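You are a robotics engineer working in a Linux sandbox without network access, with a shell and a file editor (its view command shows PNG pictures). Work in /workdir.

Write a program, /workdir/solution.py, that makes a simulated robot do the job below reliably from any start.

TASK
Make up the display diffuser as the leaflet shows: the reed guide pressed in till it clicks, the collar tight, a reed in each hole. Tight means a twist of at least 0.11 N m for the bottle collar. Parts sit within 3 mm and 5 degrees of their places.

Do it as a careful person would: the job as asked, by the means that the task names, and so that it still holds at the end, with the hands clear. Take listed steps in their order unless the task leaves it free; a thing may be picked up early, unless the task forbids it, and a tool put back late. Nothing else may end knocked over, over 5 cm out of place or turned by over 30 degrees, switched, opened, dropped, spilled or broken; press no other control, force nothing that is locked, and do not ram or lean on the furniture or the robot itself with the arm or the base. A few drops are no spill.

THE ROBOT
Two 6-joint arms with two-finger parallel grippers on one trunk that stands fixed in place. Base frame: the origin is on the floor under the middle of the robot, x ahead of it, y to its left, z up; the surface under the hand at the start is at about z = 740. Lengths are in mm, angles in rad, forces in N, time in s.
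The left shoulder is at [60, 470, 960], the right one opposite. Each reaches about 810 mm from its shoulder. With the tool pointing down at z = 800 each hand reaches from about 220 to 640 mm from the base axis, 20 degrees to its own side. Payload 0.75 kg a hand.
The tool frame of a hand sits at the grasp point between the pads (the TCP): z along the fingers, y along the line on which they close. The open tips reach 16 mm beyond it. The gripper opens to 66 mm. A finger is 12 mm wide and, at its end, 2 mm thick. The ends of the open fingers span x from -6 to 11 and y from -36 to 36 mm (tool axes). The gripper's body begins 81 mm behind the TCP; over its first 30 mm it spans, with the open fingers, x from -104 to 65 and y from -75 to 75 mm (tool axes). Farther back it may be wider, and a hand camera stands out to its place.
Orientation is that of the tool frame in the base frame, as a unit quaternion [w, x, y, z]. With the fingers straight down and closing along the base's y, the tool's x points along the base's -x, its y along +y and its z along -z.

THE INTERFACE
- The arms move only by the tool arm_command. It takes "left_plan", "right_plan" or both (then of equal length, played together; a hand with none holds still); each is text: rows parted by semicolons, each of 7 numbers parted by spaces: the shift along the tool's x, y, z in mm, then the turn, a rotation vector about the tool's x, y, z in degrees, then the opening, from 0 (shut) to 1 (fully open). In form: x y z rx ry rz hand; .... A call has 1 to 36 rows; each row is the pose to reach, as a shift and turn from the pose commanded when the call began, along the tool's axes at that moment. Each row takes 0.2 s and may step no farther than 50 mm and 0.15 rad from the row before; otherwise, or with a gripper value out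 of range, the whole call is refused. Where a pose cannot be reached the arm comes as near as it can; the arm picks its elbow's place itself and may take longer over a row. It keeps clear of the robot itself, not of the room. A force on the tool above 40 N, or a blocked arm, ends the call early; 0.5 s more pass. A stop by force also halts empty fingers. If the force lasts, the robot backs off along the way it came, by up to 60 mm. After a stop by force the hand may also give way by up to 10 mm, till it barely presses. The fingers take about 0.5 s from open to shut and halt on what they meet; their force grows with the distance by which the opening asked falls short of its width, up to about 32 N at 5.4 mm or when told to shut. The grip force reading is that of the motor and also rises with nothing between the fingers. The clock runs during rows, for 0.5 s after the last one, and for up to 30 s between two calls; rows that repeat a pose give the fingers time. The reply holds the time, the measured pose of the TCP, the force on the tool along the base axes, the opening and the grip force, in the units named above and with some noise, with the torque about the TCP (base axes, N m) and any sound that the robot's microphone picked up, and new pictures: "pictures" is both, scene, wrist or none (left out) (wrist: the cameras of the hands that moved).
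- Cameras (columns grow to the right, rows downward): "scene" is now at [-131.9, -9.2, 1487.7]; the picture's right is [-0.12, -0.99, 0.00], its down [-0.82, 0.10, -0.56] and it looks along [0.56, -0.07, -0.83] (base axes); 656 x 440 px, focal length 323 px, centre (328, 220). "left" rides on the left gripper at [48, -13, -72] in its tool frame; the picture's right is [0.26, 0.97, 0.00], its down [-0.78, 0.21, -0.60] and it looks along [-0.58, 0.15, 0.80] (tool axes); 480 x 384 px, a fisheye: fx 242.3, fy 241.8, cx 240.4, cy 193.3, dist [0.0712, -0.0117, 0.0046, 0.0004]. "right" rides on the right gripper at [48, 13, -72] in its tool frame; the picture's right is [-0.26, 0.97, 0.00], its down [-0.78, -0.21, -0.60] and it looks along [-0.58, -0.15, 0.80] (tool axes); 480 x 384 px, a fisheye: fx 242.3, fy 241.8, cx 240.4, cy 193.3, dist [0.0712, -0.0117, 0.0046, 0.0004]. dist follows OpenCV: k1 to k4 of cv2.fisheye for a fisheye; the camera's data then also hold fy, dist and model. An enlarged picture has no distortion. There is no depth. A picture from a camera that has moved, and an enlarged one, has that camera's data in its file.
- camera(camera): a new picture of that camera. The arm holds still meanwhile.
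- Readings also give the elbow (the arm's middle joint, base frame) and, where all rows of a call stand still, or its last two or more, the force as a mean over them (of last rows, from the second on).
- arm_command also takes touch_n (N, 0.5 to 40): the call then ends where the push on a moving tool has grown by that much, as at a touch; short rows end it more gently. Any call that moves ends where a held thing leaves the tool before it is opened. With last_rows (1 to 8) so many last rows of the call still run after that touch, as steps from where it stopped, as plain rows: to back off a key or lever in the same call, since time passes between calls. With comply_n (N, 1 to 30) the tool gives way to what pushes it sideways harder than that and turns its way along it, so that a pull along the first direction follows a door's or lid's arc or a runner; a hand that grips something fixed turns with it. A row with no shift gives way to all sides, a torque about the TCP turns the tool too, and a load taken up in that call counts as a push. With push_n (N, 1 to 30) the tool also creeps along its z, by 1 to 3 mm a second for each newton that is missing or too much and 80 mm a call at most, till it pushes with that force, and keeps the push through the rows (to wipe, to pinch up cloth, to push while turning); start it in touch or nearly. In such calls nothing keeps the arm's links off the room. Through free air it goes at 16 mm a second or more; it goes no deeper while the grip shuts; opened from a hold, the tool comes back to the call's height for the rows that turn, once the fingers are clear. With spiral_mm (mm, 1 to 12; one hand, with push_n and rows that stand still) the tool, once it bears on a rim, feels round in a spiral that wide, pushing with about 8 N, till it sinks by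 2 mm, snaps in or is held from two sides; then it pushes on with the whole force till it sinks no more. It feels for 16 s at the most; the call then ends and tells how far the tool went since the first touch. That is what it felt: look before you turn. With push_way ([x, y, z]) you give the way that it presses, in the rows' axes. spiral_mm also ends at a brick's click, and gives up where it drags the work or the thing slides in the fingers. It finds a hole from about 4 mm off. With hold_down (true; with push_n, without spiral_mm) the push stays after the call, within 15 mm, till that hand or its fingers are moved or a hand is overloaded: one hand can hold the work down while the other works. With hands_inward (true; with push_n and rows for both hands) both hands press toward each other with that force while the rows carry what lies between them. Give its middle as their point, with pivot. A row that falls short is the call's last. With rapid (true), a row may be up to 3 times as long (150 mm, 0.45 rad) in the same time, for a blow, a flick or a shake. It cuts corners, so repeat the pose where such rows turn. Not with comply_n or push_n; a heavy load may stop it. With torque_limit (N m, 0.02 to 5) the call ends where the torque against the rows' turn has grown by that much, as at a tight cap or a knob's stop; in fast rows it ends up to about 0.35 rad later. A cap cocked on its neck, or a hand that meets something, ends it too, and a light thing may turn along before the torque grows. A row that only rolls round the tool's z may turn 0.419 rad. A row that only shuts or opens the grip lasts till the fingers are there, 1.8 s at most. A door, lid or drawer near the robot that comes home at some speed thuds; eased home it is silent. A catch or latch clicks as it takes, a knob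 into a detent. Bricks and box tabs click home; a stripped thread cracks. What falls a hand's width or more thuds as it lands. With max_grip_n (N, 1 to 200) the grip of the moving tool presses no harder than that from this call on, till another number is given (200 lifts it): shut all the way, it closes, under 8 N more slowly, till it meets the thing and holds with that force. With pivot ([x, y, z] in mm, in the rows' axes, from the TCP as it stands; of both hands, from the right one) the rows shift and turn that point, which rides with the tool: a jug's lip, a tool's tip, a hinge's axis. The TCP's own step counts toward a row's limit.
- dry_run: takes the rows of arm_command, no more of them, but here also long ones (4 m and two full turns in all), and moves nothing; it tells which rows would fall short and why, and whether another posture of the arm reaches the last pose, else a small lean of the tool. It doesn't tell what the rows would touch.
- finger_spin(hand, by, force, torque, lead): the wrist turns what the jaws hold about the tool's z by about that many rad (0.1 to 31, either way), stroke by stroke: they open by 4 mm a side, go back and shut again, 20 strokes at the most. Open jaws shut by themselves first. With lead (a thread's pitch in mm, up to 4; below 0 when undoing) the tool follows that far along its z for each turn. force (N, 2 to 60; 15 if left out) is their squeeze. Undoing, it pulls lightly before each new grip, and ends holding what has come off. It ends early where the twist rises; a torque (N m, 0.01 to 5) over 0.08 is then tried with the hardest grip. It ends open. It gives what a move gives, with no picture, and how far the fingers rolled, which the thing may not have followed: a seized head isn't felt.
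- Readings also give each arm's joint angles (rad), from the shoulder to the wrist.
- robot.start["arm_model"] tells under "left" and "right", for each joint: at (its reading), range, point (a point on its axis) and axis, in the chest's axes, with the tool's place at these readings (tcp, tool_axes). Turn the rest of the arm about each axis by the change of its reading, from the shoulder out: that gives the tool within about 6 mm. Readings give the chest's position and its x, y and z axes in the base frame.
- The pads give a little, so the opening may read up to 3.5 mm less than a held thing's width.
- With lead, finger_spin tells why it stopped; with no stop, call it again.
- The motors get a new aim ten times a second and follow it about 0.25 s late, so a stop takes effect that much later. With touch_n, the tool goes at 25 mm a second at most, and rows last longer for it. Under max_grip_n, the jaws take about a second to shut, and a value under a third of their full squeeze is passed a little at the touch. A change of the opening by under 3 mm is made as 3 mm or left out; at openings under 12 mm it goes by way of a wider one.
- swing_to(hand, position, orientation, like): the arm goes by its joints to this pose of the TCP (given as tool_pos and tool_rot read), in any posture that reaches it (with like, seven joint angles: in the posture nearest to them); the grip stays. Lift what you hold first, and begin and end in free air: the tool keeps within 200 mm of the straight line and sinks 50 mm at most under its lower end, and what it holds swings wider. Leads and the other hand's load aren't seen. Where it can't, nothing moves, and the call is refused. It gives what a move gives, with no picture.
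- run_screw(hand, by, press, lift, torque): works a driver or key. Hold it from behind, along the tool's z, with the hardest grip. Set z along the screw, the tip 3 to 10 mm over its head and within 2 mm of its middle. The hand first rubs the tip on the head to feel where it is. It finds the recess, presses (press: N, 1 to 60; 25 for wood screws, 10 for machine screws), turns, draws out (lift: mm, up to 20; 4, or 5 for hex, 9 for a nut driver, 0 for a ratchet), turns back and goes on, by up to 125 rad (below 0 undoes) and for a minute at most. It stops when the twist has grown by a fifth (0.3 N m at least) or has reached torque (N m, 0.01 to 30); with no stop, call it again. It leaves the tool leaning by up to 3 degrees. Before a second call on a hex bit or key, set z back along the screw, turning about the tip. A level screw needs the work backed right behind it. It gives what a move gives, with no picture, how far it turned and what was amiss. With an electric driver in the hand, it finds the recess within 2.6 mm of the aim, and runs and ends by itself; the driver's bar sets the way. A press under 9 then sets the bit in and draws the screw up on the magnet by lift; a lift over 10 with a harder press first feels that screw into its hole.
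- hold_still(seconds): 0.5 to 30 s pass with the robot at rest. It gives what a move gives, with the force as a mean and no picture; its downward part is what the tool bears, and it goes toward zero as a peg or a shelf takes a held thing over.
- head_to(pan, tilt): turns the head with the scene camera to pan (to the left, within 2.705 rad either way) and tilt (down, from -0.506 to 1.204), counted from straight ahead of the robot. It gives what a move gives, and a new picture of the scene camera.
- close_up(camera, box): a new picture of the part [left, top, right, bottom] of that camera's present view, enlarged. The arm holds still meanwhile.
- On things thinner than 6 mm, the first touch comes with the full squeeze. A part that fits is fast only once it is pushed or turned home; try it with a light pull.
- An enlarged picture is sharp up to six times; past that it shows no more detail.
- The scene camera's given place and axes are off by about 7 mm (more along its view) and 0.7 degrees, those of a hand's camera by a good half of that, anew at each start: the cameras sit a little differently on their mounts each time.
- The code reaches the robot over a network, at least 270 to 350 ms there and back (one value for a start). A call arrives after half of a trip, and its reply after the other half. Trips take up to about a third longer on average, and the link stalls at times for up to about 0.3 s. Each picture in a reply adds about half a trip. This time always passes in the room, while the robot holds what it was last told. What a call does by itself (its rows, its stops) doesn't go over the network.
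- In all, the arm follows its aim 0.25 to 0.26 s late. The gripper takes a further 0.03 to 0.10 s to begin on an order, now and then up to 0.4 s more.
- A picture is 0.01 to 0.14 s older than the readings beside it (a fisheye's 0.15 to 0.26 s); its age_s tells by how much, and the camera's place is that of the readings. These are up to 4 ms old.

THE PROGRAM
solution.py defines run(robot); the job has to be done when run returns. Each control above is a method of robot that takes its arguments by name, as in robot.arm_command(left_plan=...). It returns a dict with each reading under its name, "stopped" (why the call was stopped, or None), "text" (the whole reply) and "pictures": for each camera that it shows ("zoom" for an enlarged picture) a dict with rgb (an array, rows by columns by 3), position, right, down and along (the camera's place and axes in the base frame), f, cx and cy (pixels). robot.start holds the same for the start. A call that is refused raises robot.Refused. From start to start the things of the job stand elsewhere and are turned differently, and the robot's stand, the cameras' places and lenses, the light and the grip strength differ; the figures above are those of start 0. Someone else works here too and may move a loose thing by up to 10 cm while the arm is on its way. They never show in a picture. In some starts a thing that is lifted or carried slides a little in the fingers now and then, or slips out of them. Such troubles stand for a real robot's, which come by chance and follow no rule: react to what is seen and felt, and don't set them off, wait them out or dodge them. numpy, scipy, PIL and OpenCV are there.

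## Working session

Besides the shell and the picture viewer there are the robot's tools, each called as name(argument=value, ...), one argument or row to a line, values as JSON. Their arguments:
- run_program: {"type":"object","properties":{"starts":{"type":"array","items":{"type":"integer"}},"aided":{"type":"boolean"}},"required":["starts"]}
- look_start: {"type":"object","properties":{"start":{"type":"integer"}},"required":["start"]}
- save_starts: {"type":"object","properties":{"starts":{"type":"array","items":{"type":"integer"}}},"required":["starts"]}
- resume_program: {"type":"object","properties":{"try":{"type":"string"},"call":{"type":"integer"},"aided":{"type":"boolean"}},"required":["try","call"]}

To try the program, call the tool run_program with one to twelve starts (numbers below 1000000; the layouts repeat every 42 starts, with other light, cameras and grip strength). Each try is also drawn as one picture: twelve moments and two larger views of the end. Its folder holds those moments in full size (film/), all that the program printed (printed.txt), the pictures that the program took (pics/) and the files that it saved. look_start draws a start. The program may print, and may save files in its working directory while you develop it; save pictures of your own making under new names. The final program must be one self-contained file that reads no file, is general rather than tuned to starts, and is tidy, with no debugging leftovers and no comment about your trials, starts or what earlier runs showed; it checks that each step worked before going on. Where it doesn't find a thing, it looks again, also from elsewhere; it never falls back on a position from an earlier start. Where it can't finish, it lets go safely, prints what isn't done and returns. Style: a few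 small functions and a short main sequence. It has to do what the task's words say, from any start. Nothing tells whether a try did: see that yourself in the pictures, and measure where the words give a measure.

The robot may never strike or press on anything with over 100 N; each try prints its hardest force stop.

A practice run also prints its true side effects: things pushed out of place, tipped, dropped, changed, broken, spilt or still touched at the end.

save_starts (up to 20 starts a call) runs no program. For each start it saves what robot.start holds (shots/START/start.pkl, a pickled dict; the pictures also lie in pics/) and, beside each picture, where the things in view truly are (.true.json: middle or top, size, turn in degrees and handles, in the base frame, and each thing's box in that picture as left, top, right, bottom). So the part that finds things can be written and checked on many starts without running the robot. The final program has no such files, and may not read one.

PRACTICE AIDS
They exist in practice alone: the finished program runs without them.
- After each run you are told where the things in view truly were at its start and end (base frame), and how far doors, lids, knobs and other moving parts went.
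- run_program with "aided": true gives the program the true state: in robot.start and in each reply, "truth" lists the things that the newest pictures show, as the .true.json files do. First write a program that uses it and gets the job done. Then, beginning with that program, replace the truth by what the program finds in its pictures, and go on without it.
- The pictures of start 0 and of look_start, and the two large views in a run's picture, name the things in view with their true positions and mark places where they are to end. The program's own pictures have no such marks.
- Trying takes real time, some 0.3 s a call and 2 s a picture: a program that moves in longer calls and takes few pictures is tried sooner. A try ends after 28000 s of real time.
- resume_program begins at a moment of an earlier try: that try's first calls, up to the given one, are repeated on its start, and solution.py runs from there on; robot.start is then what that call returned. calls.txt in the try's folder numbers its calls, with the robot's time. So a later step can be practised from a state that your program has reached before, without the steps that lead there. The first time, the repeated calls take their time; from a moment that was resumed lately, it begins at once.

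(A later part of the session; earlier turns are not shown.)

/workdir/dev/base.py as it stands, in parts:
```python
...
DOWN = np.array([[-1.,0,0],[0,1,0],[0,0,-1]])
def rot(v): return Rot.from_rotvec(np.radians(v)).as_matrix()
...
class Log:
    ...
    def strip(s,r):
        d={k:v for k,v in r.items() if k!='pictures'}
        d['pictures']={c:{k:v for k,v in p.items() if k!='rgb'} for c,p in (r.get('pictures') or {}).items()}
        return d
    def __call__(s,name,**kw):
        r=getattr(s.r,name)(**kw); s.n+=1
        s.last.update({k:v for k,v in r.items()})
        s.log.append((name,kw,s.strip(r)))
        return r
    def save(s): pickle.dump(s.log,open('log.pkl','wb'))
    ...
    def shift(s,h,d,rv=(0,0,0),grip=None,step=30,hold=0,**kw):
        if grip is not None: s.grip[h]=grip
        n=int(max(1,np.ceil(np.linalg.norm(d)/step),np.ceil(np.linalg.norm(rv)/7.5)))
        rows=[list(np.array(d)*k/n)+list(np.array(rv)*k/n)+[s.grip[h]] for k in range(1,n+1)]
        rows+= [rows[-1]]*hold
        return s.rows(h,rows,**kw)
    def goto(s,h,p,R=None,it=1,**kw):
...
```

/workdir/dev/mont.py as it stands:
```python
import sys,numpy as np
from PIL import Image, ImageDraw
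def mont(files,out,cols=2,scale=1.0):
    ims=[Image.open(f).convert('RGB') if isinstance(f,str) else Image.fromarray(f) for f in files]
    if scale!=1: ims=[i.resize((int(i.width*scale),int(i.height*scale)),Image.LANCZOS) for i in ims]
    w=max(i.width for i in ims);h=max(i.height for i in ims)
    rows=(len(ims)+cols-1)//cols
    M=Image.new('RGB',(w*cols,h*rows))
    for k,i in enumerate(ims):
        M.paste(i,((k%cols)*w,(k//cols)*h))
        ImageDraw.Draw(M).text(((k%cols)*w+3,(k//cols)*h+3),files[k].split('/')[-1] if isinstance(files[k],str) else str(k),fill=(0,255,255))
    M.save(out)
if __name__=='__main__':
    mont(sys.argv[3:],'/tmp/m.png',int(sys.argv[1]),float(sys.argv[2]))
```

View /tmp/m.png

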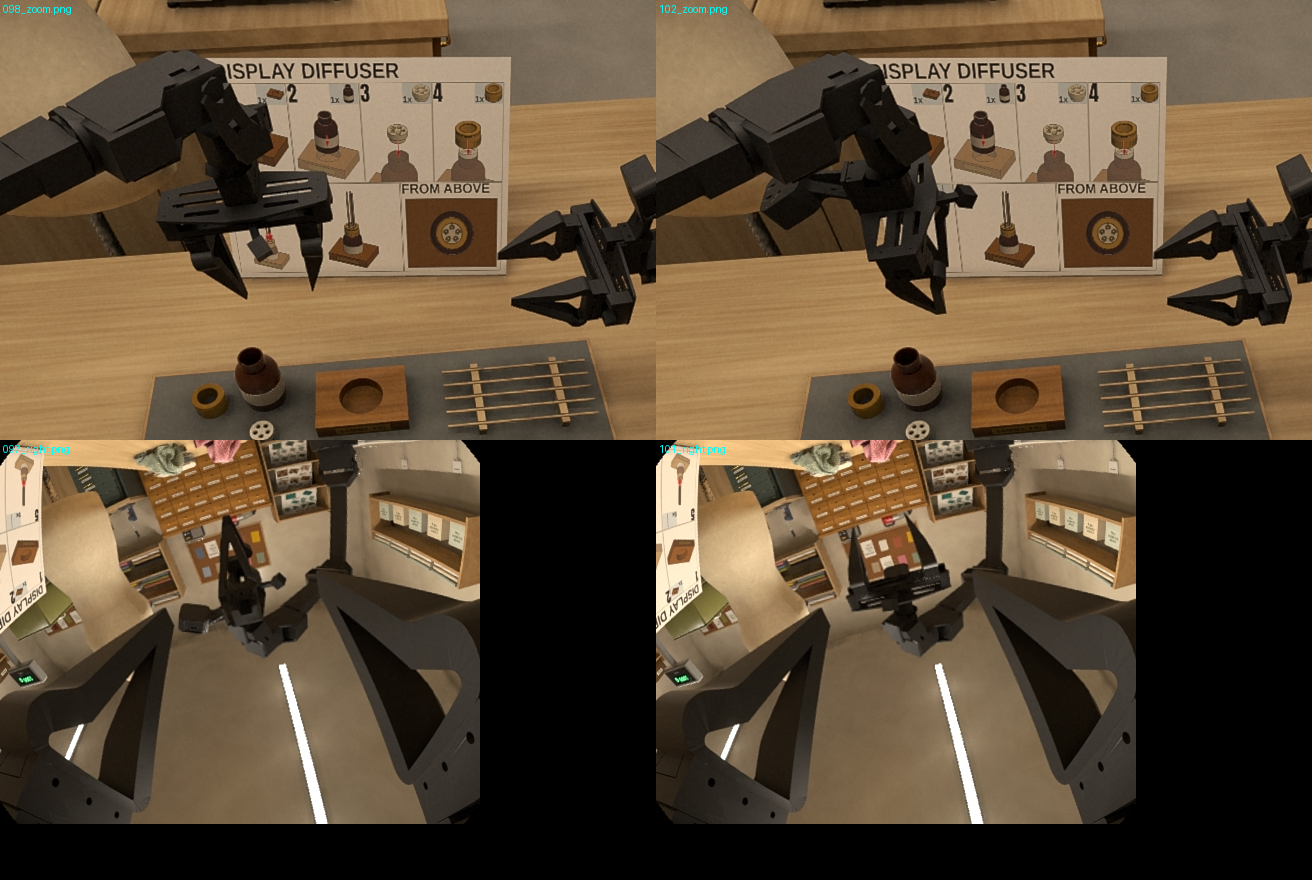

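```bash
cd /workdir/dev; cat > kin.py <<'EOF'
import numpy as np
from scipy.spatial.transform import Rotation as Rot
np.set_printoptions(precision=2, suppress=True, linewidth=200)
J=[0,1,3,4,5,6]
class Kin:
    def __init__(s,m,chest=(0,0,960.)):
        s.at=np.array(m['at'])[J]; s.pt=np.array(m['point'])[J]+chest; s.ax=np.array(m['axis'])[J]; s.ax/=np.linalg.norm(s.ax,axis=1)[:,None]
        s.tcp=np.array(m['tcp'])+chest; s.R=Rot.from_matrix(np.array(m['tool_axes']).T).as_matrix(); s.range=np.array(m['range'])[J]
    def fk(s,q,jac=False):
        R=np.eye(3);t=np.zeros(3);P=[];A=[]
        for i in range(6):
            P.append(R@s.pt[i]+t);A.append(R@s.ax[i])
            r=Rot.from_rotvec(s.ax[i]*(q[i]-s.at[i])).as_matrix()
            t=t+R@(s.pt[i]-r@s.pt[i]);R=R@r
        p=R@s.tcp+t
        if jac:
            P=np.array(P);A=np.array(A)
            return p,R@s.R,np.vstack([np.cross(A,p-P).T,A.T])
        return p,R@s.R
    def ik(s,p,R,q):
        q=np.array(q,float)
        for i in range(30):
            p0,R0,Jm=s.fk(q,True)
            e=np.r_[p-p0,Rot.from_matrix(R@R0.T).as_rotvec()]
            if np.abs(e).max()<1e-7:break
            d=np.linalg.solve(Jm,e); q+=d*min(1,0.3/np.abs(d).max())
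        return q
def pose(r,h):
    q=r[h+'_tool_rot']; return np.array(r[h+'_tool_pos']),Rot.from_quat([q[1],q[2],q[3],q[0]]).as_matrix()
EOF
cat > a1.py <<'EOF'
from kin import *
import pickle
log=pickle.load(open('../runs/003_start0/log.pkl','rb'))
st=log[0][2]; h='left'; K=Kin(st['arm_model'][h])
pc,Rc=pose(st,h)
np.set_printoptions(precision=1)
for name,kw,r in log:
    if name=='arm_command' and h+'_plan' in kw:
        row=np.array(kw[h+'_plan'].split(';')[-1].split(),float)
        pc=pc+Rc@row[:3]; Rc=Rc@Rot.from_rotvec(np.radians(row[3:6])).as_matrix()
    if h+'_tool_pos' not in r: continue
    q=np.array(r[h+'_joint angles'])[J]; p,R=pose(r,h); pf,Rf=K.fk(q)
    qr=K.ik(p,R,q); qc=K.ik(pc,Rc,q)
    print(r['time'],'fk',pf-p,'q',(qr-K.at)*1000,'cmd-q',(qc-qr)*1000,r[h+'_contact_force'])
EOF
python3 a1.py
```

```text
0.0 fk [ 0.2  0.1 -0.3] q [ 0.1 -0.8  0.5  0.1 -0.5 -0.7] cmd-q [0. 0. 0. 0. 0. 0.] [0.1, 0.0, 0.4]
1.5 fk [ 0.1 -0.7  0.6] q [ -34.3  136.2  126.3   -2.  -290.5  -34.8] cmd-q [-8.8 10.1  6.9  2.  -8.3 -5.3] [0.6, -0.7, 1.3]
2.6 fk [-0.1  0.1  0.4] q [ -46.   149.6  129.6    1.6 -299.8  -37.4] cmd-q [-5.9  7.  10.3  0.2 -7.3 -8. ] [1.2, -0.4, 0.9]
3.6 fk [ 0.3 -0.1  0.9] q [ -46.7  149.8  139.1    2.6 -305.   -44.3] cmd-q [-2.4  3.5  4.5 -2.3 -1.1 -3.7] [1.3, -2.3, 2.1]
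4.7 fk [-0.1  0.3 -0.7] q [ -46.2  150.2  137.8    0.6 -300.1  -45.3] cmd-q [ 0.7 -0.5 -0.  -2.9  0.1  1.4] [-0.1, 0.1, -0.2]
5.8 fk [ 0.  -0.1 -0.4] q [ -47.   149.4  138.1    1.1 -292.3  -46.3] cmd-q [ 4.6 -3.5 -4.8 -4.  -6.4  7.6] [-3.6, 2.6, -2.2]
7.0 fk [-0.1 -0.5 -0.3] q [ -47.   149.6  137.     1.1 -291.5  -46.2] cmd-q [ 6.  -6.3  0.1 -4.  -8.5  9. ] [-1.1, 1.1, -0.5]
8.2 fk [-0.  -0.1 -0.4] q [ -45.5  149.1  137.4   -0.1 -293.   -44.5] cmd-q [ 6.  -8.3  3.4 -2.8 -8.2  8.7] [-0.3, 0.3, 0.2]
9.3 fk [0.2 0.5 0.2] q [ -44.2  149.6  136.    -0.1 -292.   -43.1] cmd-q [  6.1 -11.3   8.6  -2.8 -10.4   8.8] [0.3, 0.2, -0.8]
10.4 fk [0.3 0.5 0.2] q [ -44.   149.3  136.4   -0.1 -292.2  -41. ] cmd-q [  7.4 -13.6  12.   -2.8 -11.5   8.1] [3.4, -1.6, 0.4]
11.6 fk [0.2 0.  0.2] q [ -41.1  148.9  137.     0.3 -295.2  -40.1] cmd-q [  5.9 -15.6  15.   -3.2  -9.8   8.7] [3.9, -3.5, 0.8]
12.6 fk [-0.6 -0.3 -0.4] q [ -40.6  148.2  142.9   -0.  -297.6  -39.6] cmd-q [  6.9 -17.5  13.   -2.9  -8.6   9.6] [4.0, -4.0, 0.2]
13.7 fk [ 0.2  0.5 -0.1] q [ -37.2  148.2  143.9    0.  -298.6  -36.1] cmd-q [  4.9 -19.9  15.6  -2.9  -8.8   7.7] [4.6, -3.2, -0.3]
14.8 fk [-0.3  0.  -0.2] q [ -37.3  148.7  144.     1.3 -297.5  -36.6] cmd-q [  6.5 -22.9  19.2  -4.2 -11.    9.6] [4.0, -3.1, 0.1]
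16.0 fk [-0.4  0.  -0.1] q [ -33.9  143.1  154.     0.1 -303.6  -32.8] cmd-q [  4.5 -19.8  12.9  -3.   -6.2   7.3] [5.2, -3.7, 0.4]
17.1 fk [ 0.3 -0.3  0.3] q [ -30.8  137.6  161.2   -0.9 -309.6  -29.5] cmd-q [  2.9 -16.8   9.4  -2.   -1.3   5.5] [4.7, -3.3, 0.2]
18.2 fk [ 0.4 -0.3  0.2] q [ -30.6  135.4  163.1   -0.9 -309.3  -29.3] cmd-q [  4.2 -17.   11.1  -2.   -2.8   6.8] [4.6, -3.8, 0.0]
19.3 fk [-0.2 -0.3 -0.1] q [ -28.9  131.2  168.1   -2.5 -308.8  -27.2] cmd-q [  4.  -15.3   9.8  -0.4  -4.5   6.1] [4.3, -2.8, -0.3]
20.4 fk [-0.2 -0.2 -0.2] q [ -28.7  131.7  166.9   -2.5 -308.2  -26.9] cmd-q [  2.3 -13.3   7.3  -0.4  -4.    4.4] [2.4, -2.3, 0.2]
21.5 fk [-0.1 -0.2 -0.2] q [ -28.5  131.5  167.3   -2.5 -308.3  -26.8] cmd-q [  0.7 -10.6   3.3  -0.4  -2.7   2.8] [2.0, -1.5, 0.4]
22.5 fk [-0.1 -0.2 -0.3] q [ -28.5  131.4  167.1   -2.5 -308.   -26.8] cmd-q [-0.8 -8.1 -0.1 -0.4 -1.8  1.3] [0.9, 0.1, -0.5]
23.7 fk [-0.2 -0.1 -0.5] q [ -28.5  131.2  166.6   -2.5 -307.4  -26.8] cmd-q [-2.3 -5.4 -3.4 -0.4 -1.2 -0.2] [-0.2, -0.8, -0.6]
24.8 fk [-0.3 -0.1 -0.6] q [ -28.7  131.3  166.1   -2.5 -307.   -26.9] cmd-q [-3.6 -3.1 -6.5 -0.4 -0.4 -1.5] [-1.0, 0.8, -1.8]
25.9 fk [-0.2 -0.4 -0.2] q [ -28.4  131.1  165.7   -3.8 -307.9  -26.3] cmd-q [-5.4 -0.3 -9.9  0.9  1.8 -3.7] [-3.4, 1.7, -1.7]
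27.0 fk [ 0.3  0.4 -0.6] q [ -29.   131.   163.4   -2.2 -306.8  -27.3] cmd-q [ -6.2   2.3 -11.4  -0.7   1.9  -4.1] [-3.4, 2.8, -1.8]
28.2 fk [ 0.4  0.4 -0.1] q [ -30.4  130.8  159.6   -3.2 -307.1  -28.5] cmd-q [ -6.3   5.  -11.3   0.3   3.4  -4.4] [-4.3, 3.1, -0.9]
29.4 fk [ 0.1  0.2 -0.4] q [ -32.4  131.5  154.1   -2.9 -305.1  -30.6] cmd-q [-5.7  6.8 -9.5  0.   2.6 -3.7] [-4.0, 3.6, -1.2]
30.4 fk [-0.  -0.1  0.1] q [ -32.9  133.3  151.    -3.2 -301.   -31. ] cmd-q [ -6.6   7.5 -10.2   0.3  -0.2  -4.8] [-5.2, 3.1, -1.5]
31.5 fk [-0.1 -0.5  0.5] q [ -35.8  136.8  146.2   -2.9 -302.5  -34. ] cmd-q [-5.2  6.6 -9.1  0.   2.5 -3.2] [-4.6, 2.4, -0.9]
32.6 fk [0.2 0.1 0.2] q [ -36.5  138.2  143.    -2.9 -300.7  -34.7] cmd-q [-5.9  7.6 -9.7  0.   2.1 -4. ] [-3.9, 2.4, -1.8]
33.7 fk [-0.1  0.1  0.2] q [ -38.8  139.   141.8   -2.9 -300.3  -36.9] cmd-q [-5.5  4.8 -5.5  0.   0.7 -3.5] [-2.8, 1.5, -1.2]
34.8 fk [-0.4 -0.1 -0.2] q [ -39.5  139.3  141.2   -2.9 -300.2  -37.7] cmd-q [-6.5  2.5 -2.   0.  -0.5 -4.6] [-0.5, 0.6, -0.7]
35.9 fk [ 0.   0.3 -0.3] q [ -43.2  138.9  141.5   -2.9 -300.1  -41.4] cmd-q [-4.7  0.9  0.7  0.  -1.6 -2.7] [-0.2, -0.8, -0.7]
37.0 fk [ 0.2  0.6 -0.1] q [ -44.5  139.3  141.7   -2.9 -300.6  -42.7] cmd-q [-5.2 -1.5  3.6  0.  -2.1 -3.2] [0.7, -1.7, 1.3]
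38.1 fk [0.  0.5 0.1] q [ -44.9  139.3  143.1   -2.9 -302.   -43. ] cmd-q [-6.7 -3.4  5.1  0.  -1.7 -4.7] [1.7, -2.7, 0.6]
39.2 fk [-0.3 -0.5  0.3] q [ -48.   139.5  144.4   -3.3 -300.8  -46.1] cmd-q [-5.4 -5.7  6.7  0.4 -3.8 -3.5] [3.4, -4.2, -0.5]
40.3 fk [0.2 0.2 0.3] q [ -49.9  137.7  151.1   -3.3 -305.5  -46. ] cmd-q [-5.3 -5.8  3.   0.4 -0.1 -5.4] [3.0, -3.4, 0.3]
41.4 fk [0.3 0.1 0.3] q [ -51.9  138.4  153.1   -3.7 -305.5  -49.8] cmd-q [-5.1 -8.4  3.8  0.8 -1.  -3.4] [2.8, -3.8, 0.4]
42.6 fk [-0.1  0.1 -0.2] q [ -53.   138.8  152.5   -2.4 -303.7  -51.3] cmd-q [ -5.9 -10.8   7.4  -0.5  -3.8  -3.8] [3.7, -2.9, -0.9]
43.7 fk [-0.1 -0.2 -0.1] q [ -54.6  138.   154.    -2.4 -304.4  -52.9] cmd-q [ -6.2 -12.    8.7  -0.5  -4.   -4.1] [3.7, -3.5, 0.8]
44.8 fk [-0.1 -0.1 -0.2] q [ -56.9  137.2  160.1   -1.2 -308.1  -55.6] cmd-q [ -5.7 -13.1   5.6  -1.7  -1.2  -3.2] [4.2, -4.5, 0.6]
45.9 fk [-0.1 -0.1  0.1] q [ -58.2  135.   164.5   -2.8 -309.1  -56.3] cmd-q [ -6.3 -12.9   4.1  -0.1  -1.2  -4.3] [5.0, -4.2, 0.5]
47.0 fk [-0.1 -0.2  0.1] q [ -58.3  134.8  164.7   -2.8 -309.2  -56.5] cmd-q [ -4.3 -10.7   0.9  -0.1  -0.2  -2.3] [1.9, -2.1, 0.1]
48.1 fk [-0.1 -0.2  0. ] q [ -58.3  134.7  164.5   -2.8 -308.8  -56.5] cmd-q [-2.4 -8.7 -1.8 -0.1  0.4 -0.4] [2.4, -1.1, -0.8]
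49.2 fk [ 0.1 -0.3 -0.2] q [ -58.9  134.4  164.3   -1.6 -306.7  -57.4] cmd-q [-0.  -6.4 -4.5 -1.3 -0.7  2.3] [-1.4, 0.5, -0.6]
50.2 fk [-0.4 -0.  -0.4] q [ -59.1  134.7  163.2   -1.6 -305.9  -57.7] cmd-q [ 2.1 -4.8 -6.2 -1.3 -0.6  4.4] [-1.1, 0.3, -0.6]
51.3 fk [-0.6  0.1 -0.3] q [ -58.7  134.5  163.8   -2.8 -307.9  -56.8] cmd-q [ 3.5 -2.6 -9.8 -0.1  2.4  5.4] [-1.7, 2.0, -0.6]
52.4 fk [-0.  -0.  -0.1] q [ -58.7  134.7  160.    -1.2 -305.5  -57.4] cmd-q [ 5.4 -0.8 -8.9 -1.7  0.9  7.8] [-1.7, 3.1, -2.0]
53.5 fk [0.  0.4 0.1] q [ -57.3  135.2  157.1   -2.4 -304.8  -55.6] cmd-q [ 5.8  0.6 -8.9 -0.5  1.1  7.9] [-3.2, 1.8, -2.2]
54.6 fk [ 0.2 -0.2  0.1] q [ -52.7  133.8  155.1   -3.7 -302.9  -50.6] cmd-q [ 3.   4.1 -9.9  0.8  0.2  4.7] [-3.5, 2.6, -1.3]
55.8 fk [ 0.4 -0.2  0.1] q [ -52.2  134.6  152.1   -3.7 -300.7  -50.2] cmd-q [ 4.4  5.2 -9.9  0.8 -0.9  6.1] [-2.4, 2.8, -1.1]
56.9 fk [-0.1  0.1  0.3] q [ -52.   135.1  149.    -4.6 -302.5  -49.7] cmd-q [ 5.9  6.7 -9.7  1.7  1.8  7.4] [-3.4, 3.9, -1.1]
58.0 fk [-0.4 -0.   0.3] q [ -49.5  134.9  149.3   -2.9 -303.8  -47.7] cmd-q [  5.3   8.9 -13.    0.    4.1   7.2] [-3.7, 3.4, -0.1]
59.0 fk [-0.5 -0.1 -0.3] q [ -49.7  137.6  144.1   -2.9 -301.4  -47.9] cmd-q [  7.3   8.2 -10.9   0.    2.7   9.3] [-3.8, 3.2, -0.7]
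60.3 fk [-0.4  0.3  0.1] q [ -46.2  139.5  142.8   -4.6 -300.6  -43.9] cmd-q [ 3.7  7.3 -7.4  1.7 -1.1  5.2] [-3.5, 3.7, -1.0]
61.5 fk [-0.1 -0.1 -0.1] q [ -47.4  138.6  142.7   -2.6 -303.7  -45.6] cmd-q [ 4.9  9.  -5.2 -0.3 -1.   7. ] [-1.8, 1.3, -0.5]
62.5 fk [-0.2  0.2  0.2] q [ -45.6  141.2  142.9   -4.2 -305.3  -43.4] cmd-q [ 3.1  7.3 -3.3  1.3 -2.4  4.7] [-2.4, 2.5, 0.7]
63.6 fk [0.2 0.  0.3] q [ -46.2  141.9  142.3   -2.2 -309.4  -44.5] cmd-q [ 3.7  7.6 -0.6 -0.7 -1.3  5.9] [-0.7, 1.3, 1.2]
64.8 fk [-0.  -0.2  0.5] q [ -46.5  142.1  142.6   -3.2 -314.4  -44.6] cmd-q [4.  8.3 1.1 0.3 0.7 5.9] [-0.1, -1.3, 0.9]
65.8 fk [ 0.1 -0.2  0.7] q [ -46.4  142.1  143.4   -3.2 -315.1  -44.5] cmd-q [ 3.9  9.3  2.3  0.3 -1.6  5.8] [0.1, -0.1, 1.7]
67.0 fk [ 0.1  0.3 -0.3] q [ -45.6  145.   143.6   -2.8 -321.   -43.7] cmd-q [ 3.1  7.3  4.2 -0.1  1.3  5.1] [0.0, 0.3, 2.6]
68.0 fk [0.4 0.2 0.2] q [ -45.4  145.6  144.4   -2.9 -322.4  -43.5] cmd-q [ 2.9  7.6  5.5 -0.1 -0.3  4.9] [1.1, -1.1, 1.7]
69.2 fk [-0.   0.3 -0. ] q [ -45.9  146.4  144.9   -2.8 -323.7  -44. ] cmd-q [ 3.4  7.8  6.9 -0.1 -1.9  5.4] [0.7, -0.6, 1.8]
70.2 fk [0.6 0.1 0.8] q [ -45.3  147.1  148.7   -2.9 -328.2  -43.4] cmd-q [ 2.7  8.   5.2 -0.1 -0.4  4.7] [0.8, -0.1, 1.4]
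71.3 fk [0.2 0.5 0.5] q [ -45.3  147.4  149.3   -2.9 -329.1  -43.4] cmd-q [ 2.7  8.8  6.6 -0.1 -2.5  4.7] [0.0, -0.5, 1.8]
72.5 fk [-0.1  0.5 -0.2] q [ -45.4  152.   150.7   -3.2 -332.3  -43.4] cmd-q [ 2.9  5.2  7.1  0.3 -2.3  4.8] [0.6, 1.2, 1.9]
73.6 fk [0.  0.5 0.2] q [ -45.2  152.1  151.9   -3.2 -333.6  -43.3] cmd-q [2.7 4.  4.  0.3 2.  4.6] [-0.1, 0.2, 0.7]
74.7 fk [-0.   0.6 -0. ] q [ -44.4  152.3  152.    -4.9 -332.6  -42. ] cmd-q [1.9 2.9 1.9 1.9 4.  3.3] [-0.2, 0.7, 0.2]
76.0 fk [ 0.3  0.5 -0. ] q [ -44.   151.1  153.8   -5.2 -330.4  -41.5] cmd-q [ 1.5  3.1 -1.9  2.3  4.8  2.8] [-1.2, 0.0, 0.7]
77.0 fk [-0.6 -0.1 -0.1] q [ -44.7  152.3  151.7   -4.2 -325.1  -42.5] cmd-q [ 2.2  1.  -1.8  1.3  2.4  3.8] [-1.6, 1.0, 0.7]
78.2 fk [-0.2 -0.3  0.1] q [ -44.3  153.   150.2   -4.6 -321.6  -42. ] cmd-q [ 1.8 -0.7 -2.4  1.7  1.9  3.3] [-1.6, 2.3, 0.1]
79.2 fk [-0.1 -0.2 -0.1] q [ -44.7  152.4  150.4   -3.3 -319.6  -42.7] cmd-q [ 2.2 -1.1 -4.6  0.4  2.9  4.1] [-1.5, 1.2, -0.8]
80.4 fk [-0.2 -0.1 -0.2] q [ -44.5  152.1  150.6   -3.6 -316.6  -44.5] cmd-q [ 2.1 -1.7 -6.9  0.7  2.9  5.8] [-2.3, 1.9, -1.3]
81.7 fk [ 0.1 -0.2  0.2] q [ -44.9  152.   150.3   -2.3 -314.7  -45.2] cmd-q [ 2.4 -2.6 -8.7 -0.6  4.   6.5] [-1.7, 1.9, -2.1]
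82.8 fk [-0.  -0.1  0.2] q [ -44.8  152.4  147.7   -2.3 -312.5  -45.1] cmd-q [ 2.3 -3.8 -8.2 -0.6  4.8  6.4] [-2.4, 2.3, -1.1]
83.9 fk [-0.3  0.1  0. ] q [ -44.6  151.9  147.7   -2.7 -309.2  -44.8] cmd-q [  2.2  -4.3 -10.2  -0.2   4.5   6.2] [-2.1, 2.0, -1.5]
85.0 fk [-0.   0.  -0.1] q [ -44.4  151.6  144.7   -2.7 -305.9  -44.6] cmd-q [ 2.  -4.9 -9.3 -0.2  4.2  6. ] [-2.3, 1.7, -1.9]
86.1 fk [ 0.2 -0.2  0.3] q [ -44.2  152.1  143.3   -3.  -302.2  -44.3] cmd-q [  1.8  -6.3 -10.1   0.1   3.5   5.7] [-0.4, 1.3, -2.6]
87.8 fk [-0.7 -0.4 -0.1] q [ 103.6  223.9 -170.    -4.3  -77.3  107. ] cmd-q [ -0.6   4.  -10.5   2.6  -2.1   3.2] [-5.0, 4.6, -2.4]
92.1 fk [-0.1 -0.4  0.2] q [ 104.4  225.1 -174.9   -5.8  -75.   107.8] cmd-q [-1.3  2.8 -5.6  4.  -4.4  2.4] [-4.2, 4.6, -1.6]
97.5 fk [-0.1 -0.3 -0.1] q [ 104.3  232.3 -178.4    1.7  -82.5 1671.1] cmd-q [-4.2  1.6  7.2  2.3 -8.   6.6] [-2.1, 1.4, 0.2]
```

```bash
cd /workdir/dev && python3 - <<'EOF'
s=open('base.py').read()
s=s.replace("d['pictures']={c:{k:v for k,v in p.items() if k!='rgb'} for c,p in (r.get('pictures') or {}).items()}","d['pictures']=dict(r.get('pictures') or {})")
s=s.replace("        s.log.append((name,kw,s.strip(r)))","        s.log.append((name,kw,{**{k:v for k,v in s.last.items() if k!='pictures'},**s.strip(r)}))")
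s+='''
def ori(yaw=0,pitch=0):
    """pitch>0: fingers point toward the camera's side (tool +x of the upright hand)"""
    return rot([0,0,yaw])@DOWN@rot([0,pitch,0])
def box_for(pic,P,rad):
    c=np.array([pic['right'],pic['down'],pic['along']])@(np.array(P)-pic['position'])
    if pic.get('model')=='fisheye':
        r=np.hypot(c[0],c[1]);th=np.arctan2(r,c[2]);k=pic['dist'];td=th*(1+k[0]*th**2+k[1]*th**4+k[2]*th**6+k[3]*th**8)
        u=pic['cx']+pic['f']*td*c[0]/r;v=pic['cy']+pic['fy']*td*c[1]/r
    else: u=pic['cx']+pic['f']*c[0]/c[2];v=pic['cy']+pic['f']*c[1]/c[2]
    w=rad/np.linalg.norm(c)*pic['f'];H,W=pic['rgb'].shape[:2]
    return [int(max(0,u-w)),int(max(0,v-w)),int(min(W,u+w)),int(min(H,v+w))]
'''
open('base.py','w').write(s)
EOF
cat > e2.py <<'EOF'
def run(robot):
    L=Log(robot)
    T={o['name']:np.array(o['centre']) for o in robot.start['truth']}
    P=T['teak plinth']
    try:
        for h,o,sg in (('left','right',1),('right','left',-1)):
            L.goto(o,[300,-sg*400,1050],DOWN)
            for (dx,dy,z,yaw,pit) in [(0,0,1000,0,0),(0,0,930,0,0),(60,0,930,0,0),(0,0,930,0,0),(0,60,930,0,0),(0,0,930,0,0),(0,-60,930,0,0),(0,0,930,0,0),(0,0,880,0,0),(0,0,930,0,0),
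                                      (0,0,930,-45,0),(0,0,930,-90,0),(0,0,930,-45,0),(0,0,930,0,0),(0,0,930,45,0),(0,0,930,0,0),(0,0,930,0,20),(0,0,930,0,0),(-40,0,930,0,-25),(0,0,930,0,0),
                                      (0,0,930,90,0),(0,0,930,140,0),(0,20,900,140,30),(0,30,900,140,45),(-100,0,950,0,0),(100,100,950,0,0),(50,-150,950,0,0)]:
                L.goto(h,P*[1,1,0]+[dx,sg*dy,z],ori(sg*yaw,pit),step=40)
                L('hold_still',seconds=0.5)
                L('camera',camera=h)
            L.goto(h,P*[1,1,0]+[0,0,950],DOWN)
            for g in (1,0.5,0.1,0):
                L.shift(h,[0,0,0],grip=g,hold=3)
                L('camera',camera=h)
                L('close_up',camera=h,box=[120,60,360,300])
            L.shift(h,[0,0,0],grip=1,hold=3)
        L.goto('right',[300,-400,1050],DOWN)
        r=L('camera',camera='scene'); pic=r['pictures']['scene']
        for n,rad in (('teak plinth',80),('diffuser bottle',60),('reed guide',40),('bottle collar',40),('diffuser reed',120)):
            L('close_up',camera='scene',box=box_for(pic,T[n],rad))
    finally: L.save()
EOF
cat base.py e2.py > ../solution.py
```

```text
(no output)
```

run_program(
  starts=[0,11],
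  aided=true,
)

```text
start 0: the program ran to its end; ended at 239 s after 199 calls; force stops 0; side effects: none; picture: runs/004_start0/film.png
truly, at the start (base frame, mm): diffuser bottle middle [420.0, 200.0, 792.0], turned -90.0 degrees; diffuser reed middle [336.0, -140.0, 762.0], turned -180.0 degrees; diffuser reed middle [358.0, -140.0, 762.0], turned -180.0 degrees; diffuser reed middle [380.0, -140.0, 762.0], turned -180.0 degrees; diffuser reed middle [402.0, -140.0, 762.0], turned -180.0 degrees; diffuser reed middle [424.0, -140.0, 762.0], turned -180.0 degrees; reed guide middle [355.0, 200.0, 756.0], turned -56.0 degrees; bottle collar middle [411.0, 271.0, 761.0], turned 16.0 degrees; diffuser parts board middle [380.0, 50.0, 751.0], turned -90.0 degrees; teak plinth middle [390.0, 70.0, 761.0], turned -90.0 degrees
truly, at the end (base frame, mm): diffuser bottle middle [420.0, 200.0, 792.0], turned -90.0 degrees; diffuser reed middle [336.0, -140.0, 762.0], turned -180.0 degrees; diffuser reed middle [358.0, -140.0, 762.0], turned -180.0 degrees; diffuser reed middle [380.0, -140.0, 762.0], turned -180.0 degrees; diffuser reed middle [402.0, -140.0, 762.0], turned -180.0 degrees; diffuser reed middle [424.0, -140.0, 762.0], turned -180.0 degrees; reed guide middle [355.0, 200.0, 756.0], turned -56.0 degrees; bottle collar middle [411.0, 271.0, 761.0], turned 16.0 degrees; teak plinth middle [390.0, 70.0, 761.0], turned -90.0 degrees
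.03, 0.01] None
right goto [390.  70. 880.] err [ -2.5 -57.9  33.7] [-0.92  0.23  0.  ] F [1.3, 1.4, -2.0] [-0.08, 0.03, 0.07] None
right goto [390.  70. 930.] err [ -2.9 -57.6 -16.8] [-1.03  0.34  0.  ] F [0.0, 1.1, -1.4] [-0.08, 0.0, 0.04] None
right goto [390.  70. 930.] err [ -3.6 -56.9 -15.4] [ -0.91  -0.25 -44.66] F [0.5, 0.0, -0.7] [0.1, -0.05, -0.03] None
right goto [390.  70. 930.] err [ -3.9 -55.3  -1.5] [  0.89  -0.18 -85.76] F [-2.0, -3.2, 0.6] [0.07, -0.03, -0.07] None
right goto [390.  70. 930.] err [ -4.4 -55.5  -3. ] [  0.4   -0.34 -40.76] F [-1.5, -3.3, 0.8] [0.07, -0.02, -0.04] None
right goto [390.  70. 930.] err [ -4.6 -55.2  -3. ] [ 0.23 -0.46  4.36] F [-0.5, -1.6, 0.2] [-0.05, 0.02, -0.05] None
right goto [390.  70. 930.] err [ -5.4 -55.   -3.2] [ 0.19 -0.46 49.24] F [-0.6, -2.7, -0.1] [-0.07, -0.01, 0.04] None
right goto [390.  70. 930.] err [ -5.7 -54.5  -3.3] [ 0.34 -0.34  4.24] F [-0.5, -2.9, 0.4] [-0.08, 0.01, 0.04] None
right goto [390.  70. 930.] err [ -5.9 -54.3  -3.4] [  1.19 -20.33   4.12] F [-0.9, -2.5, 0.7] [-0.03, 0.03, 0.03] None
right goto [390.  70. 930.] err [ -5.7 -53.7  -3.6] [ 0.57 -0.46  4.24] F [-0.7, -0.3, 0.9] [-0.07, 0.05, 0.03] None
right goto [350.  70. 930.] err [-5.3  3.3 -5.9] [-0.27  0.4   0.17] F [3.1, 7.5, 1.3] [0.02, 0.04, 0.05] None
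right goto [390.  70. 930.] err [-36.7   0.    3.7] [  0.12 -20.98   0.  ] F [-2.0, -4.0, 0.2] [0.05, -0.05, -0.02] None
right goto [390.  70. 930.] err [-37.9   0.    1.7] [-15.89 -15.89  88.4 ] F [-0.7, -1.6, 0.5] [0.03, -0.1, 0.06] None
right goto [390.  70. 930.] err [-39.1  -1.6  -4. ] [-23.95  -8.41 133.66] F [0.6, 1.0, -0.9] [-0.09, -0.02, 0.04] None
right goto [390.  50. 900.] err [-8.5  2.2 -3.9] [-12.88  -3.53  26.39] F [3.4, 6.8, -0.5] [-0.04, 0.0, 0.05] None
right goto [390.  40. 900.] err [-6.7 11.3 -2.9] [-24.15   5.93  24.32] F [3.7, 7.3, -1.0] [-0.06, 0.02, 0.0] None
right goto [290.  70. 950.] err [15.1 -6.8  0.8] [  3.91   0.   -14.13] F [-2.3, -4.7, -1.1] [0.02, 0.01, -0.03] None
right goto [490. -30. 950.] err [-155.6   78.1   -0.3] [  3.67  -0.11 -11.71] F [-2.0, -4.0, -0.8] [0.0, -0.04, -0.06] None
right goto [440. 220. 950.] err [-105.7 -171.7    0.1] [  3.79  -0.11 -11.71] F [-1.9, -2.9, 0.0] [0.07, -0.05, -0.03] None
right goto [390.  70. 950.] err [-55.9 -21.7   4.6] [  4.02  -0.11 -11.48] F [-2.9, -4.2, 0.5] [0.05, -0.05, -0.01] None
right goto [ 300 -400 1050] err [-1.8 -2.4  0.3] [ 1.72 -0.34 -0.23] F [2.6, 0.6, 1.4] [0.06, -0.05, -0.05] None

start 11: the program ran to its end; ended at 248 s after 199 calls; force stops 0; side effects: none; picture: runs/004_start11/film.png
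truly, at the start (base frame, mm): diffuser bottle middle [420.0, 110.0, 792.0], turned -76.0 degrees; diffuser reed middle [286.0, -240.0, 762.0], turned -180.0 degrees; diffuser reed middle [308.0, -240.0, 762.0], turned -180.0 degrees; diffuser reed middle [330.0, -240.0, 762.0], turned -180.0 degrees; diffuser reed middle [352.0, -240.0, 762.0], turned -180.0 degrees; diffuser reed middle [374.0, -240.0, 762.0], turned -180.0 degrees; reed guide middle [310.0, 86.0, 756.0], turned -117.0 degrees; bottle collar middle [330.0, 195.0, 761.0], turned -90.0 degrees; teak plinth middle [340.0, -30.0, 761.0], turned -90.0 degrees; diffuser parts board middle [330.0, -50.0, 751.0], turned -90.0 degrees; diffuser leaflet middle [644.0, -55.0, 873.0], turned -83.0 degrees
truly, at the end (base frame, mm): diffuser bottle middle [420.0, 110.0, 792.0], turned -76.0 degrees; diffuser reed middle [286.0, -240.0, 762.0], turned -180.0 degrees; diffuser reed middle [308.0, -240.0, 762.0], turned -180.0 degrees; diffuser reed middle [330.0, -240.0, 762.0], turned -180.0 degrees; diffuser reed middle [352.0, -240.0, 762.0], turned -180.0 degrees; diffuser reed middle [374.0, -240.0, 762.0], turned -180.0 degrees; reed guide middle [310.0, 86.0, 756.0], turned -117.0 degrees; bottle collar middle [330.0, 195.0, 761.0], turned -90.0 degrees
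None
right goto [340. -30. 930.] err [ -1.1   1.4 -10.1] [-0.8   0.34 -0.34] F [4.2, 7.3, 0.3] [-0.03, 0.0, -0.08] None
right goto [340. -30. 880.] err [ 0.2  1.4 15.1] [ 1.15 -0.57  0.11] F [0.1, 0.7, 1.9] [-0.04, -0.01, -0.04] None
right goto [340. -30. 930.] err [ -2.5  -4.3 -17.2] [-1.6   0.8   0.23] F [-0.8, -0.8, -1.7] [0.02, 0.02, 0.01] None
right goto [340. -30. 930.] err [-1.3 -0.4 -4.2] [-0.22  0.53 -0.48] F [-0.2, -0.2, -3.3] [-0.01, -0.09, -0.03] None
right goto [340. -30. 930.] err [ 0.9 -0.2 -0.6] [ 0.    0.   -0.16] F [0.9, 2.6, -0.8] [-0.03, 0.03, -0.03] None
right goto [340. -30. 930.] err [1.5 0.4 2.1] [ 0.3  -0.12  0.54] F [1.5, 2.9, -1.3] [-0.01, 0.02, 0.05] None
right goto [340. -30. 930.] err [1.8 0.6 1.8] [ 0.46 -0.34  0.11] F [4.0, 6.1, 1.0] [-0.03, 0.0, 0.04] None
right goto [340. -30. 930.] err [ 0.9 -1.4  1.9] [-0.04 -0.11 -0.28] F [1.7, 1.0, -0.6] [0.09, -0.02, 0.07] None
right goto [340. -30. 930.] err [-0.5 -0.7  2.2] [ 0.11  0.23 -0.46] F [-1.5, -2.7, -0.8] [0.04, -0.05, -0.05] None
right goto [340. -30. 930.] err [-1.5  1.1  4.1] [ 0.47 -0.89  0.03] F [-6.2, -8.0, -1.6] [-0.01, -0.06, -0.03] None
right goto [340. -30. 930.] err [ 2.9  0.4 -9.3] [-0.69  1.15  0.11] F [5.0, 7.1, 0.4] [0.02, 0.01, 0.03] None
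right goto [300. -30. 930.] err [-1.6  1.7  0.6] [ 0.17 -0.07  0.27] F [3.4, 6.2, 0.1] [0.0, 0.06, 0.01] None
right goto [340. -30. 930.] err [-2.  -2.6  7.5] [ 0.46 -0.69  0.  ] F [-3.2, -6.4, -1.3] [0.0, -0.05, -0.04] None
right goto [340. -30. 930.] err [-0.4  2.4  0.3] [0.32 0.   0.65] F [-1.6, -2.3, 0.8] [0.02, 0.04, 0.06] None
right goto [340. -30. 930.] err [2.1 0.8 0.2] [ 0.33  0.12 22.42] F [0.4, 1.7, 0.3] [-0.02, -0.02, 0.05] None
right goto [340. -50. 900.] err [ 2.2 20.9 24.5] [-22.86  18.95  21.71] F [4.2, 4.6, 0.8] [-0.07, 0.0, 0.11] None
right goto [340. -60. 900.] err [ 4.2 28.5 19.7] [-33.65  27.86  20.85] F [4.3, 7.3, 0.3] [-0.03, 0.01, 0.07] None
right goto [240. -30. 950.] err [ 3.8 -0.6  0.1] [ 0.11 -0.23 -1.38] F [2.4, 5.5, 0.0] [0.07, 0.04, -0.03] None
right goto [ 440. -130.  950.] err [-4.3  1.   6.6] [0.46 0.   0.23] F [-5.8, -4.0, -0.7] [0.02, -0.02, -0.03] None
right goto [390. 120. 950.] err [  27.6 -141.2   -3.2] [-0.23  0.57  0.57] F [0.5, 0.3, -0.4] [-0.02, 0.03, 0.07] None
right goto [340. -30. 950.] err [0.8 0.9 1.3] [ 0.11 -0.23  0.11] F [4.4, 6.2, 1.0] [0.07, 0.02, 0.05] None
right goto [ 300 -400 1050] err [-3.1  1.4  1.1] [ 1.26 -0.57 -0.23] F [2.8, 1.4, 0.9] [-0.01, -0.05, -0.04] None
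```

```bash
cd /workdir; ls runs; ls runs/004_start0/pics | grep png | tr '\n' ' '; du -sh runs; df -h .
```

```text
002_start0
003_start0
004_start0
004_start11
000_left.png 000_right.png 000_scene.png 005_left.png 008_left.png 012_left.png 015_left.png 019_left.png 023_left.png 026_left.png 030_left.png 033_left.png 037_left.png 041_left.png 045_left.png 048_left.png 052_left.png 056_left.png 059_left.png 063_left.png 066_left.png 070_left.png 074_left.png 078_left.png 082_left.png 085_left.png 089_left.png 093_left.png 097_left.png 100_left.png 104_left.png 105_zoom.png 107_left.png 108_zoom.png 111_left.png 112_zoom.png 114_left.png 115_zoom.png 122_right.png 125_right.png 129_right.png 132_right.png 135_right.png 139_right.png 142_right.png 145_right.png 149_right.png 152_right.png 156_right.png 159_right.png 162_right.png 166_right.png 169_right.png 172_right.png 176_right.png 179_right.png 182_right.png 186_right.png 189_right.png 192_right.png 196_right.png 199_right.png 202_right.png 206_right.png 209_right.png 212_right.png 213_zoom.png 216_right.png 217_zoom.png 219_right.png 220_zoom.png 222_right.png 223_zoom.png 227_scene.png 228_zoom.png 229_zoom.png 230_zoom.png 231_zoom.png 232_zoom.png 154M	runs
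Filesystem      Size  Used Avail Use% Mounted on
/dev/vda        252G  1.6G   80G   2% /
```

```bash
cd /workdir; cut -c1-140 runs/004_start0/printed.txt | head -40; cd dev; python3 - <<'EOF'
import pickle
log=pickle.load(open('../runs/004_start0/log.pkl','rb'))
n=0
for name,kw,r in log:
    if name=='arm_command' and 'right_plan' in kw:
        n+=1
        if n in (2,3,4): print(r['text'])
EOF
```

```text
right goto [ 300 -400 1050] err [ 0.7  2.1 -1.2] [ 0.57  0.   -0.23] F [3.3, 1.4, 0.9] [-0.03, -0.09, -0.03] None
left goto [ 390.   70. 1000.] err [ 0.   0.  -1.6] [ 0.34  0.11 -0.23] F [-5.0, 6.6, -3.1] [-0.02, 0.0, -0.06] None
left goto [390.  70. 930.] err [ 1.  -1.4  6.1] [-0.34 -0.34  0.  ] F [1.1, -0.6, 0.6] [0.07, -0.02, 0.01] None
left goto [450.  70. 930.] err [-2.9  4.7 -3.7] [0.23 0.57 0.34] F [-6.6, 6.3, -1.5] [0.03, -0.05, 0.04] None
left goto [390.  70. 930.] err [ 0.7 -1.6 -9.3] [ 0.57  0.69 -0.57] F [6.2, -6.7, 0.3] [-0.02, 0.04, -0.04] None
left goto [390. 130. 930.] err [ 0.2 -3.1  1.8] [-0.23 -0.34  0.46] F [3.9, -5.4, -0.1] [-0.02, 0.03, 0.08] None
left goto [390.  70. 930.] err [-0.8  3.4  7.3] [-0.46 -0.57 -0.34] F [-5.0, 5.9, -1.5] [-0.04, -0.01, -0.06] None
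left goto [390.  10. 930.] err [ 1.5 -2.4  0.6] [ 0.11 -0.11 -0.34] F [-5.9, 7.9, -1.5] [-0.07, 0.02, -0.08] None
left goto [390.  70. 930.] err [ 0.5 -0.4 -9.3] [0.46 0.8  0.46] F [4.4, -6.6, -0.8] [0.06, 0.05, 0.02] None
left goto [390.  70. 880.] err [ 3.2 -1.2 13.9] [-1.15 -1.03  0.46] F [1.3, -0.1, 1.3] [0.04, 0.05, 0.06] None
left goto [390.  70. 930.] err [ -3.7   3.8 -18.9] [1.6  1.15 0.  ] F [0.2, 0.2, -2.1] [-0.05, -0.02, 0.05] None
left goto [390.  70. 930.] err [-0.3 -0.4  1.3] [ 0.21 -0.09 -0.03] F [-0.3, 0.8, -2.5] [-0.05, -0.06, 0.07] None
left goto [390.  70. 930.] err [ 0.2 -3.1  2.9] [-0.57 -0.24 -0.16] F [3.0, -3.2, -0.8] [-0.02, -0.08, 0.01] None
left goto [390.  70. 930.] err [ 0.6 -1.1  2.2] [-0.24 -0.27 -0.9 ] F [2.2, -2.7, 0.0] [-0.03, -0.07, -0.08] None
left goto [390.  70. 930.] err [-0.6  0.5 -0.6] [-0.11  0.11  0.  ] F [3.9, -4.5, 1.1] [0.02, 0.02, -0.05] None
left goto [390.  70. 930.] err [-1.2  1.5  1.1] [ 0.27  0.24 -0.23] F [-3.4, 2.9, -1.7] [-0.07, 0.0, -0.05] None
left goto [390.  70. 930.] err [0.8 0.5 1.9] [-0.11 -0.23  0.92] F [-3.1, 3.3, -0.5] [0.0, -0.03, 0.09] None
left goto [390.  70. 930.] err [ 1.1 -0.9  3.7] [-0.13 -0.66 -0.09] F [-7.5, 6.5, -0.4] [0.01, -0.06, 0.07] None
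left goto [390.  70. 930.] err [-0.1 -0.6 -8. ] [ 0.23  1.38 -0.46] F [6.5, -6.0, 0.6] [-0.01, 0.06, -0.07] None
left goto [350.  70. 930.] err [0.3 0.  0.4] [ 0.14 -0.41 -0.09] F [3.0, -5.4, 0.3] [0.09, 0.08, 0.0] None
left goto [390.  70. 930.] err [-1.8  1.9  6.3] [-0.57 -0.69  0.23] F [-5.1, 5.5, -1.6] [-0.02, -0.04, 0.04] None
left goto [390.  70. 930.] err [-0.8 -1.1  1.9] [-0.24  0.08 -0.65] F [-4.0, 4.3, -0.8] [-0.02, -0.08, -0.01] None
left goto [390.  70. 930.] err [0.9 1.2 0.2] [  0.05   0.47 -15.13] F [-5.1, 6.0, -1.5] [-0.03, -0.1, -0.03] None
left goto [390.  90. 900.] err [  2.3 -18.7  19.6] [ 21.59  20.2  -14.51] F [5.6, -6.7, -0.4] [0.1, 0.02, 0.0] None
left goto [390. 100. 900.] err [  3.6 -25.6  17.8] [ 30.25  28.28 -13.75] F [5.1, -5.7, -0.6] [0.06, 0.0, -0.02] None
left goto [290.  70. 950.] err [3.6 0.3 2.2] [-0.23 -0.23  1.26] F [3.7, -5.7, -0.6] [-0.06, 0.0, 0.09] None
left goto [490. 170. 950.] err [-2.8 -0.1  3.7] [-0.57  0.34 -0.11] F [-6.0, 4.6, -1.5] [-0.01, -0.1, 0.05] None
left goto [440. -80. 950.] err [ 27.5 146.6   0.5] [ 0.    0.34 -1.03] F [-3.9, 4.8, -0.7] [-0.06, 0.0, -0.09] None
left goto [390.  70. 950.] err [0.1 0.4 6.2] [-0.23 -0.69  0.23] F [4.9, -5.8, 0.5] [-0.08, -0.02, -0.05] None
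left goto [ 300  400 1050] err [ 0.8 -3.3 -1.3] [-1.03 -0.8   0.23] F [2.9, -0.6, 2.2] [0.04, -0.06, 0.07] None
right goto [ 390.   70. 1000.] err [-13.6 -89.8   8.5] [ 0.   -0.34  0.34] F [-4.2, -5.7, -0.7] [0.04, 0.03, 0.05] None
right goto [390.  70. 930.] err [-13.  -84.6  69.9] [-0.46  0.    0.23] F [-2.2, -4.1, -1.2] [0.09, -0.01, 0.06] None
right goto [450.  70. 930.] err [-72.9 -83.9  67.6] [-0.57  0.    0.23] F [-1.9, -4.1, -0.1] [-0.07, 0.08, 0.08] None
right goto [390.  70. 930.] err [-12.9 -83.3  67.1] [-0.46  0.    0.23] F [-1.4, -3.4, 0.8] [-0.04, 0.05, 0.07] None
right goto [390.  10. 930.] err [-1.2  0.4 -4.5] [-0.34 -0.11  0.  ] F [0.5, -0.3, 0.1] [-0.06, 0.02, 0.06] None
right goto [390.  70. 930.] err [ -1.3 -59.4  -5.6] [-0.34 -0.11  0.  ] F [0.5, 0.2, 0.6] [-0.09, -0.01, 0.03] None
right goto [390. 130. 930.] err [  -1.3 -118.9  -10.8] [-0.57  0.11  0.  ] F [1.3, 0.7, -1.1] [-0.05, 0.04, 0.04] None
right goto [390.  70. 930.] err [ -2.7 -59.1 -16.8] [-1.26  0.46  0.  ] F [1.9, 1.2, -1.7] [-0.07, 0.03, 0.01] None
right goto [390.  70. 880.] err [ -2.5 -57.9  33.7] [-0.92  0.23  0.  ] F [1.3, 1.4, -2.0] [-0.08, 0.03, 0.07] None
right goto [390.  70. 930.] err [ -2.9 -57.6 -16.8] [-1.03  0.34  0.  ] F [0.0, 1.1, -1.4] [-0.08, 0.0, 0.04] None
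time: 127.8
left_tool_pos: [300.0, 397.0, 1048.4]
left_tool_rot: [0.005, -0.001, 1.0, -0.01]
left_contact_force: [3.0, -1.6, 1.4]
left_wrist_torque: [0.04, -0.06, 0.03]
left_gripper_width: 65.8
left_grip_force: 0.2
left_joint angles: [0.281, -0.367, 0.0, 1.983, 0.017, 1.511, 0.281]
left_elbow: [10.2, 484.0, 1261.0]
right_tool_pos: [376.4, -19.8, 1008.5]
right_tool_rot: [0.003, -0.003, 1.0, 0.0]
right_contact_force: [-4.2, -5.7, -0.7]
right_wrist_torque: [0.04, 0.03, 0.05]
right_gripper_width: 66.0
right_grip_force: 0.0
right_joint angles: [0.96, 0.859, 0.0, 0.38, -0.003, 1.899, 0.951]
right_elbow: [213.0, -251.9, 1111.0]
right hand out of reach, approached as far as the arm can: row 11 (row 11: the arm is stretched; short by 16.0 mm and 0.0 rad)
right joints allow a turn about the tool's z of: [2.094, -4.014]
chest position: [-0.1, 0.1, 960.1]
chest axes: [[1.0, 0.0, 0.0], [0.0, 1.0, 0.0], [0.0, 0.0, 1.0]]
head pan, tilt: [-0.122, 0.976]
time: 131.1
left_tool_pos: [299.7, 397.1, 1048.2]
left_tool_rot: [0.005, -0.001, 1.0, -0.01]
left_contact_force: [3.0, -0.5, 1.0]
left_wrist_torque: [0.03, -0.04, 0.05]
left_gripper_width: 65.8
left_grip_force: 0.0
left_joint angles: [0.281, -0.367, 0.0, 1.983, 0.017, 1.511, 0.281]
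left_elbow: [10.2, 484.0, 1261.0]
right_tool_pos: [377.0, -14.6, 999.9]
right_tool_rot: [0.0, -0.002, 1.0, -0.004]
right_contact_force: [-2.2, -4.1, -1.2]
right_wrist_torque: [0.09, -0.01, 0.06]
right_gripper_width: 66.0
right_grip_force: 0.1
right_joint angles: [0.965, 0.929, 0.0, 0.276, -0.003, 1.943, 0.958]
right_elbow: [217.1, -242.9, 1092.1]
right hand out of reach, approached as far as the arm can: row 1 (row 1: the arm is stretched; short by 30.0 mm and 0.0 rad)
right joints allow a turn about the tool's z of: [2.094, -4.014]
chest position: [-0.1, 0.1, 960.1]
chest axes: [[1.0, 0.0, 0.0], [0.0, 1.0, 0.0], [0.0, 0.0, 1.0]]
head pan, tilt: [-0.122, 0.976]
time: 134.1
left_tool_pos: [299.5, 397.3, 1048.0]
left_tool_rot: [0.004, -0.001, 1.0, -0.01]
left_contact_force: [2.0, -0.6, 1.3]
left_wrist_torque: [0.0, -0.07, 0.06]
left_gripper_width: 65.8
left_grip_force: 0.1
left_joint angles: [0.281, -0.368, 0.0, 1.984, 0.017, 1.511, 0.281]
left_elbow: [10.2, 484.0, 1261.0]
right_tool_pos: [377.1, -13.9, 997.6]
right_tool_rot: [0.0, -0.002, 1.0, -0.005]
right_contact_force: [-1.9, -4.1, -0.1]
right_wrist_torque: [-0.07, 0.08, 0.08]
right_gripper_width: 66.0
right_grip_force: 0.1
right_joint angles: [0.965, 0.934, 0.0, 0.274, -0.003, 1.943, 0.958]
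right_elbow: [217.1, -243.1, 1091.1]
right hand out of reach, approached as far as the arm can: row 1 (row 1: the arm is stretched; short by 31.0 mm and 0.0 rad)
right joints allow a turn about the tool's z of: [2.094, -4.014]
chest position: [-0.1, 0.1, 960.1]
chest axes: [[1.0, 0.0, 0.0], [0.0, 1.0, 0.0], [0.0, 0.0, 1.0]]
head pan, tilt: [-0.122, 0.976]
```

```bash
cd /workdir/runs/004_start0/pics; python3 /workdir/dev/mont.py 3 1 228_zoom.png 229_zoom.png 230_zoom.png 231_zoom.png 105_zoom.png 115_zoom.png; cat 228_zoom.json 105_zoom.json
```

```text
{"position": [-131.9, -9.2, 1487.7], "right": [-0.1222, -0.9925, 0.0], "down": [-0.8222, 0.1012, -0.5601], "along": [0.5559, -0.0684, -0.8284], "f": 2495.4, "cx": 733.3, "cy": 262.5, "age_s": 0.037}{"position": [340.0, 60.2, 1029.4], "right": [-0.2612, 0.9653, 0.0002], "down": [0.7703, 0.2083, 0.6027], "along": [0.5818, 0.1576, -0.7979], "f": 412.4, "cx": 240.7, "cy": 270.1, "age_s": 0.184}
```

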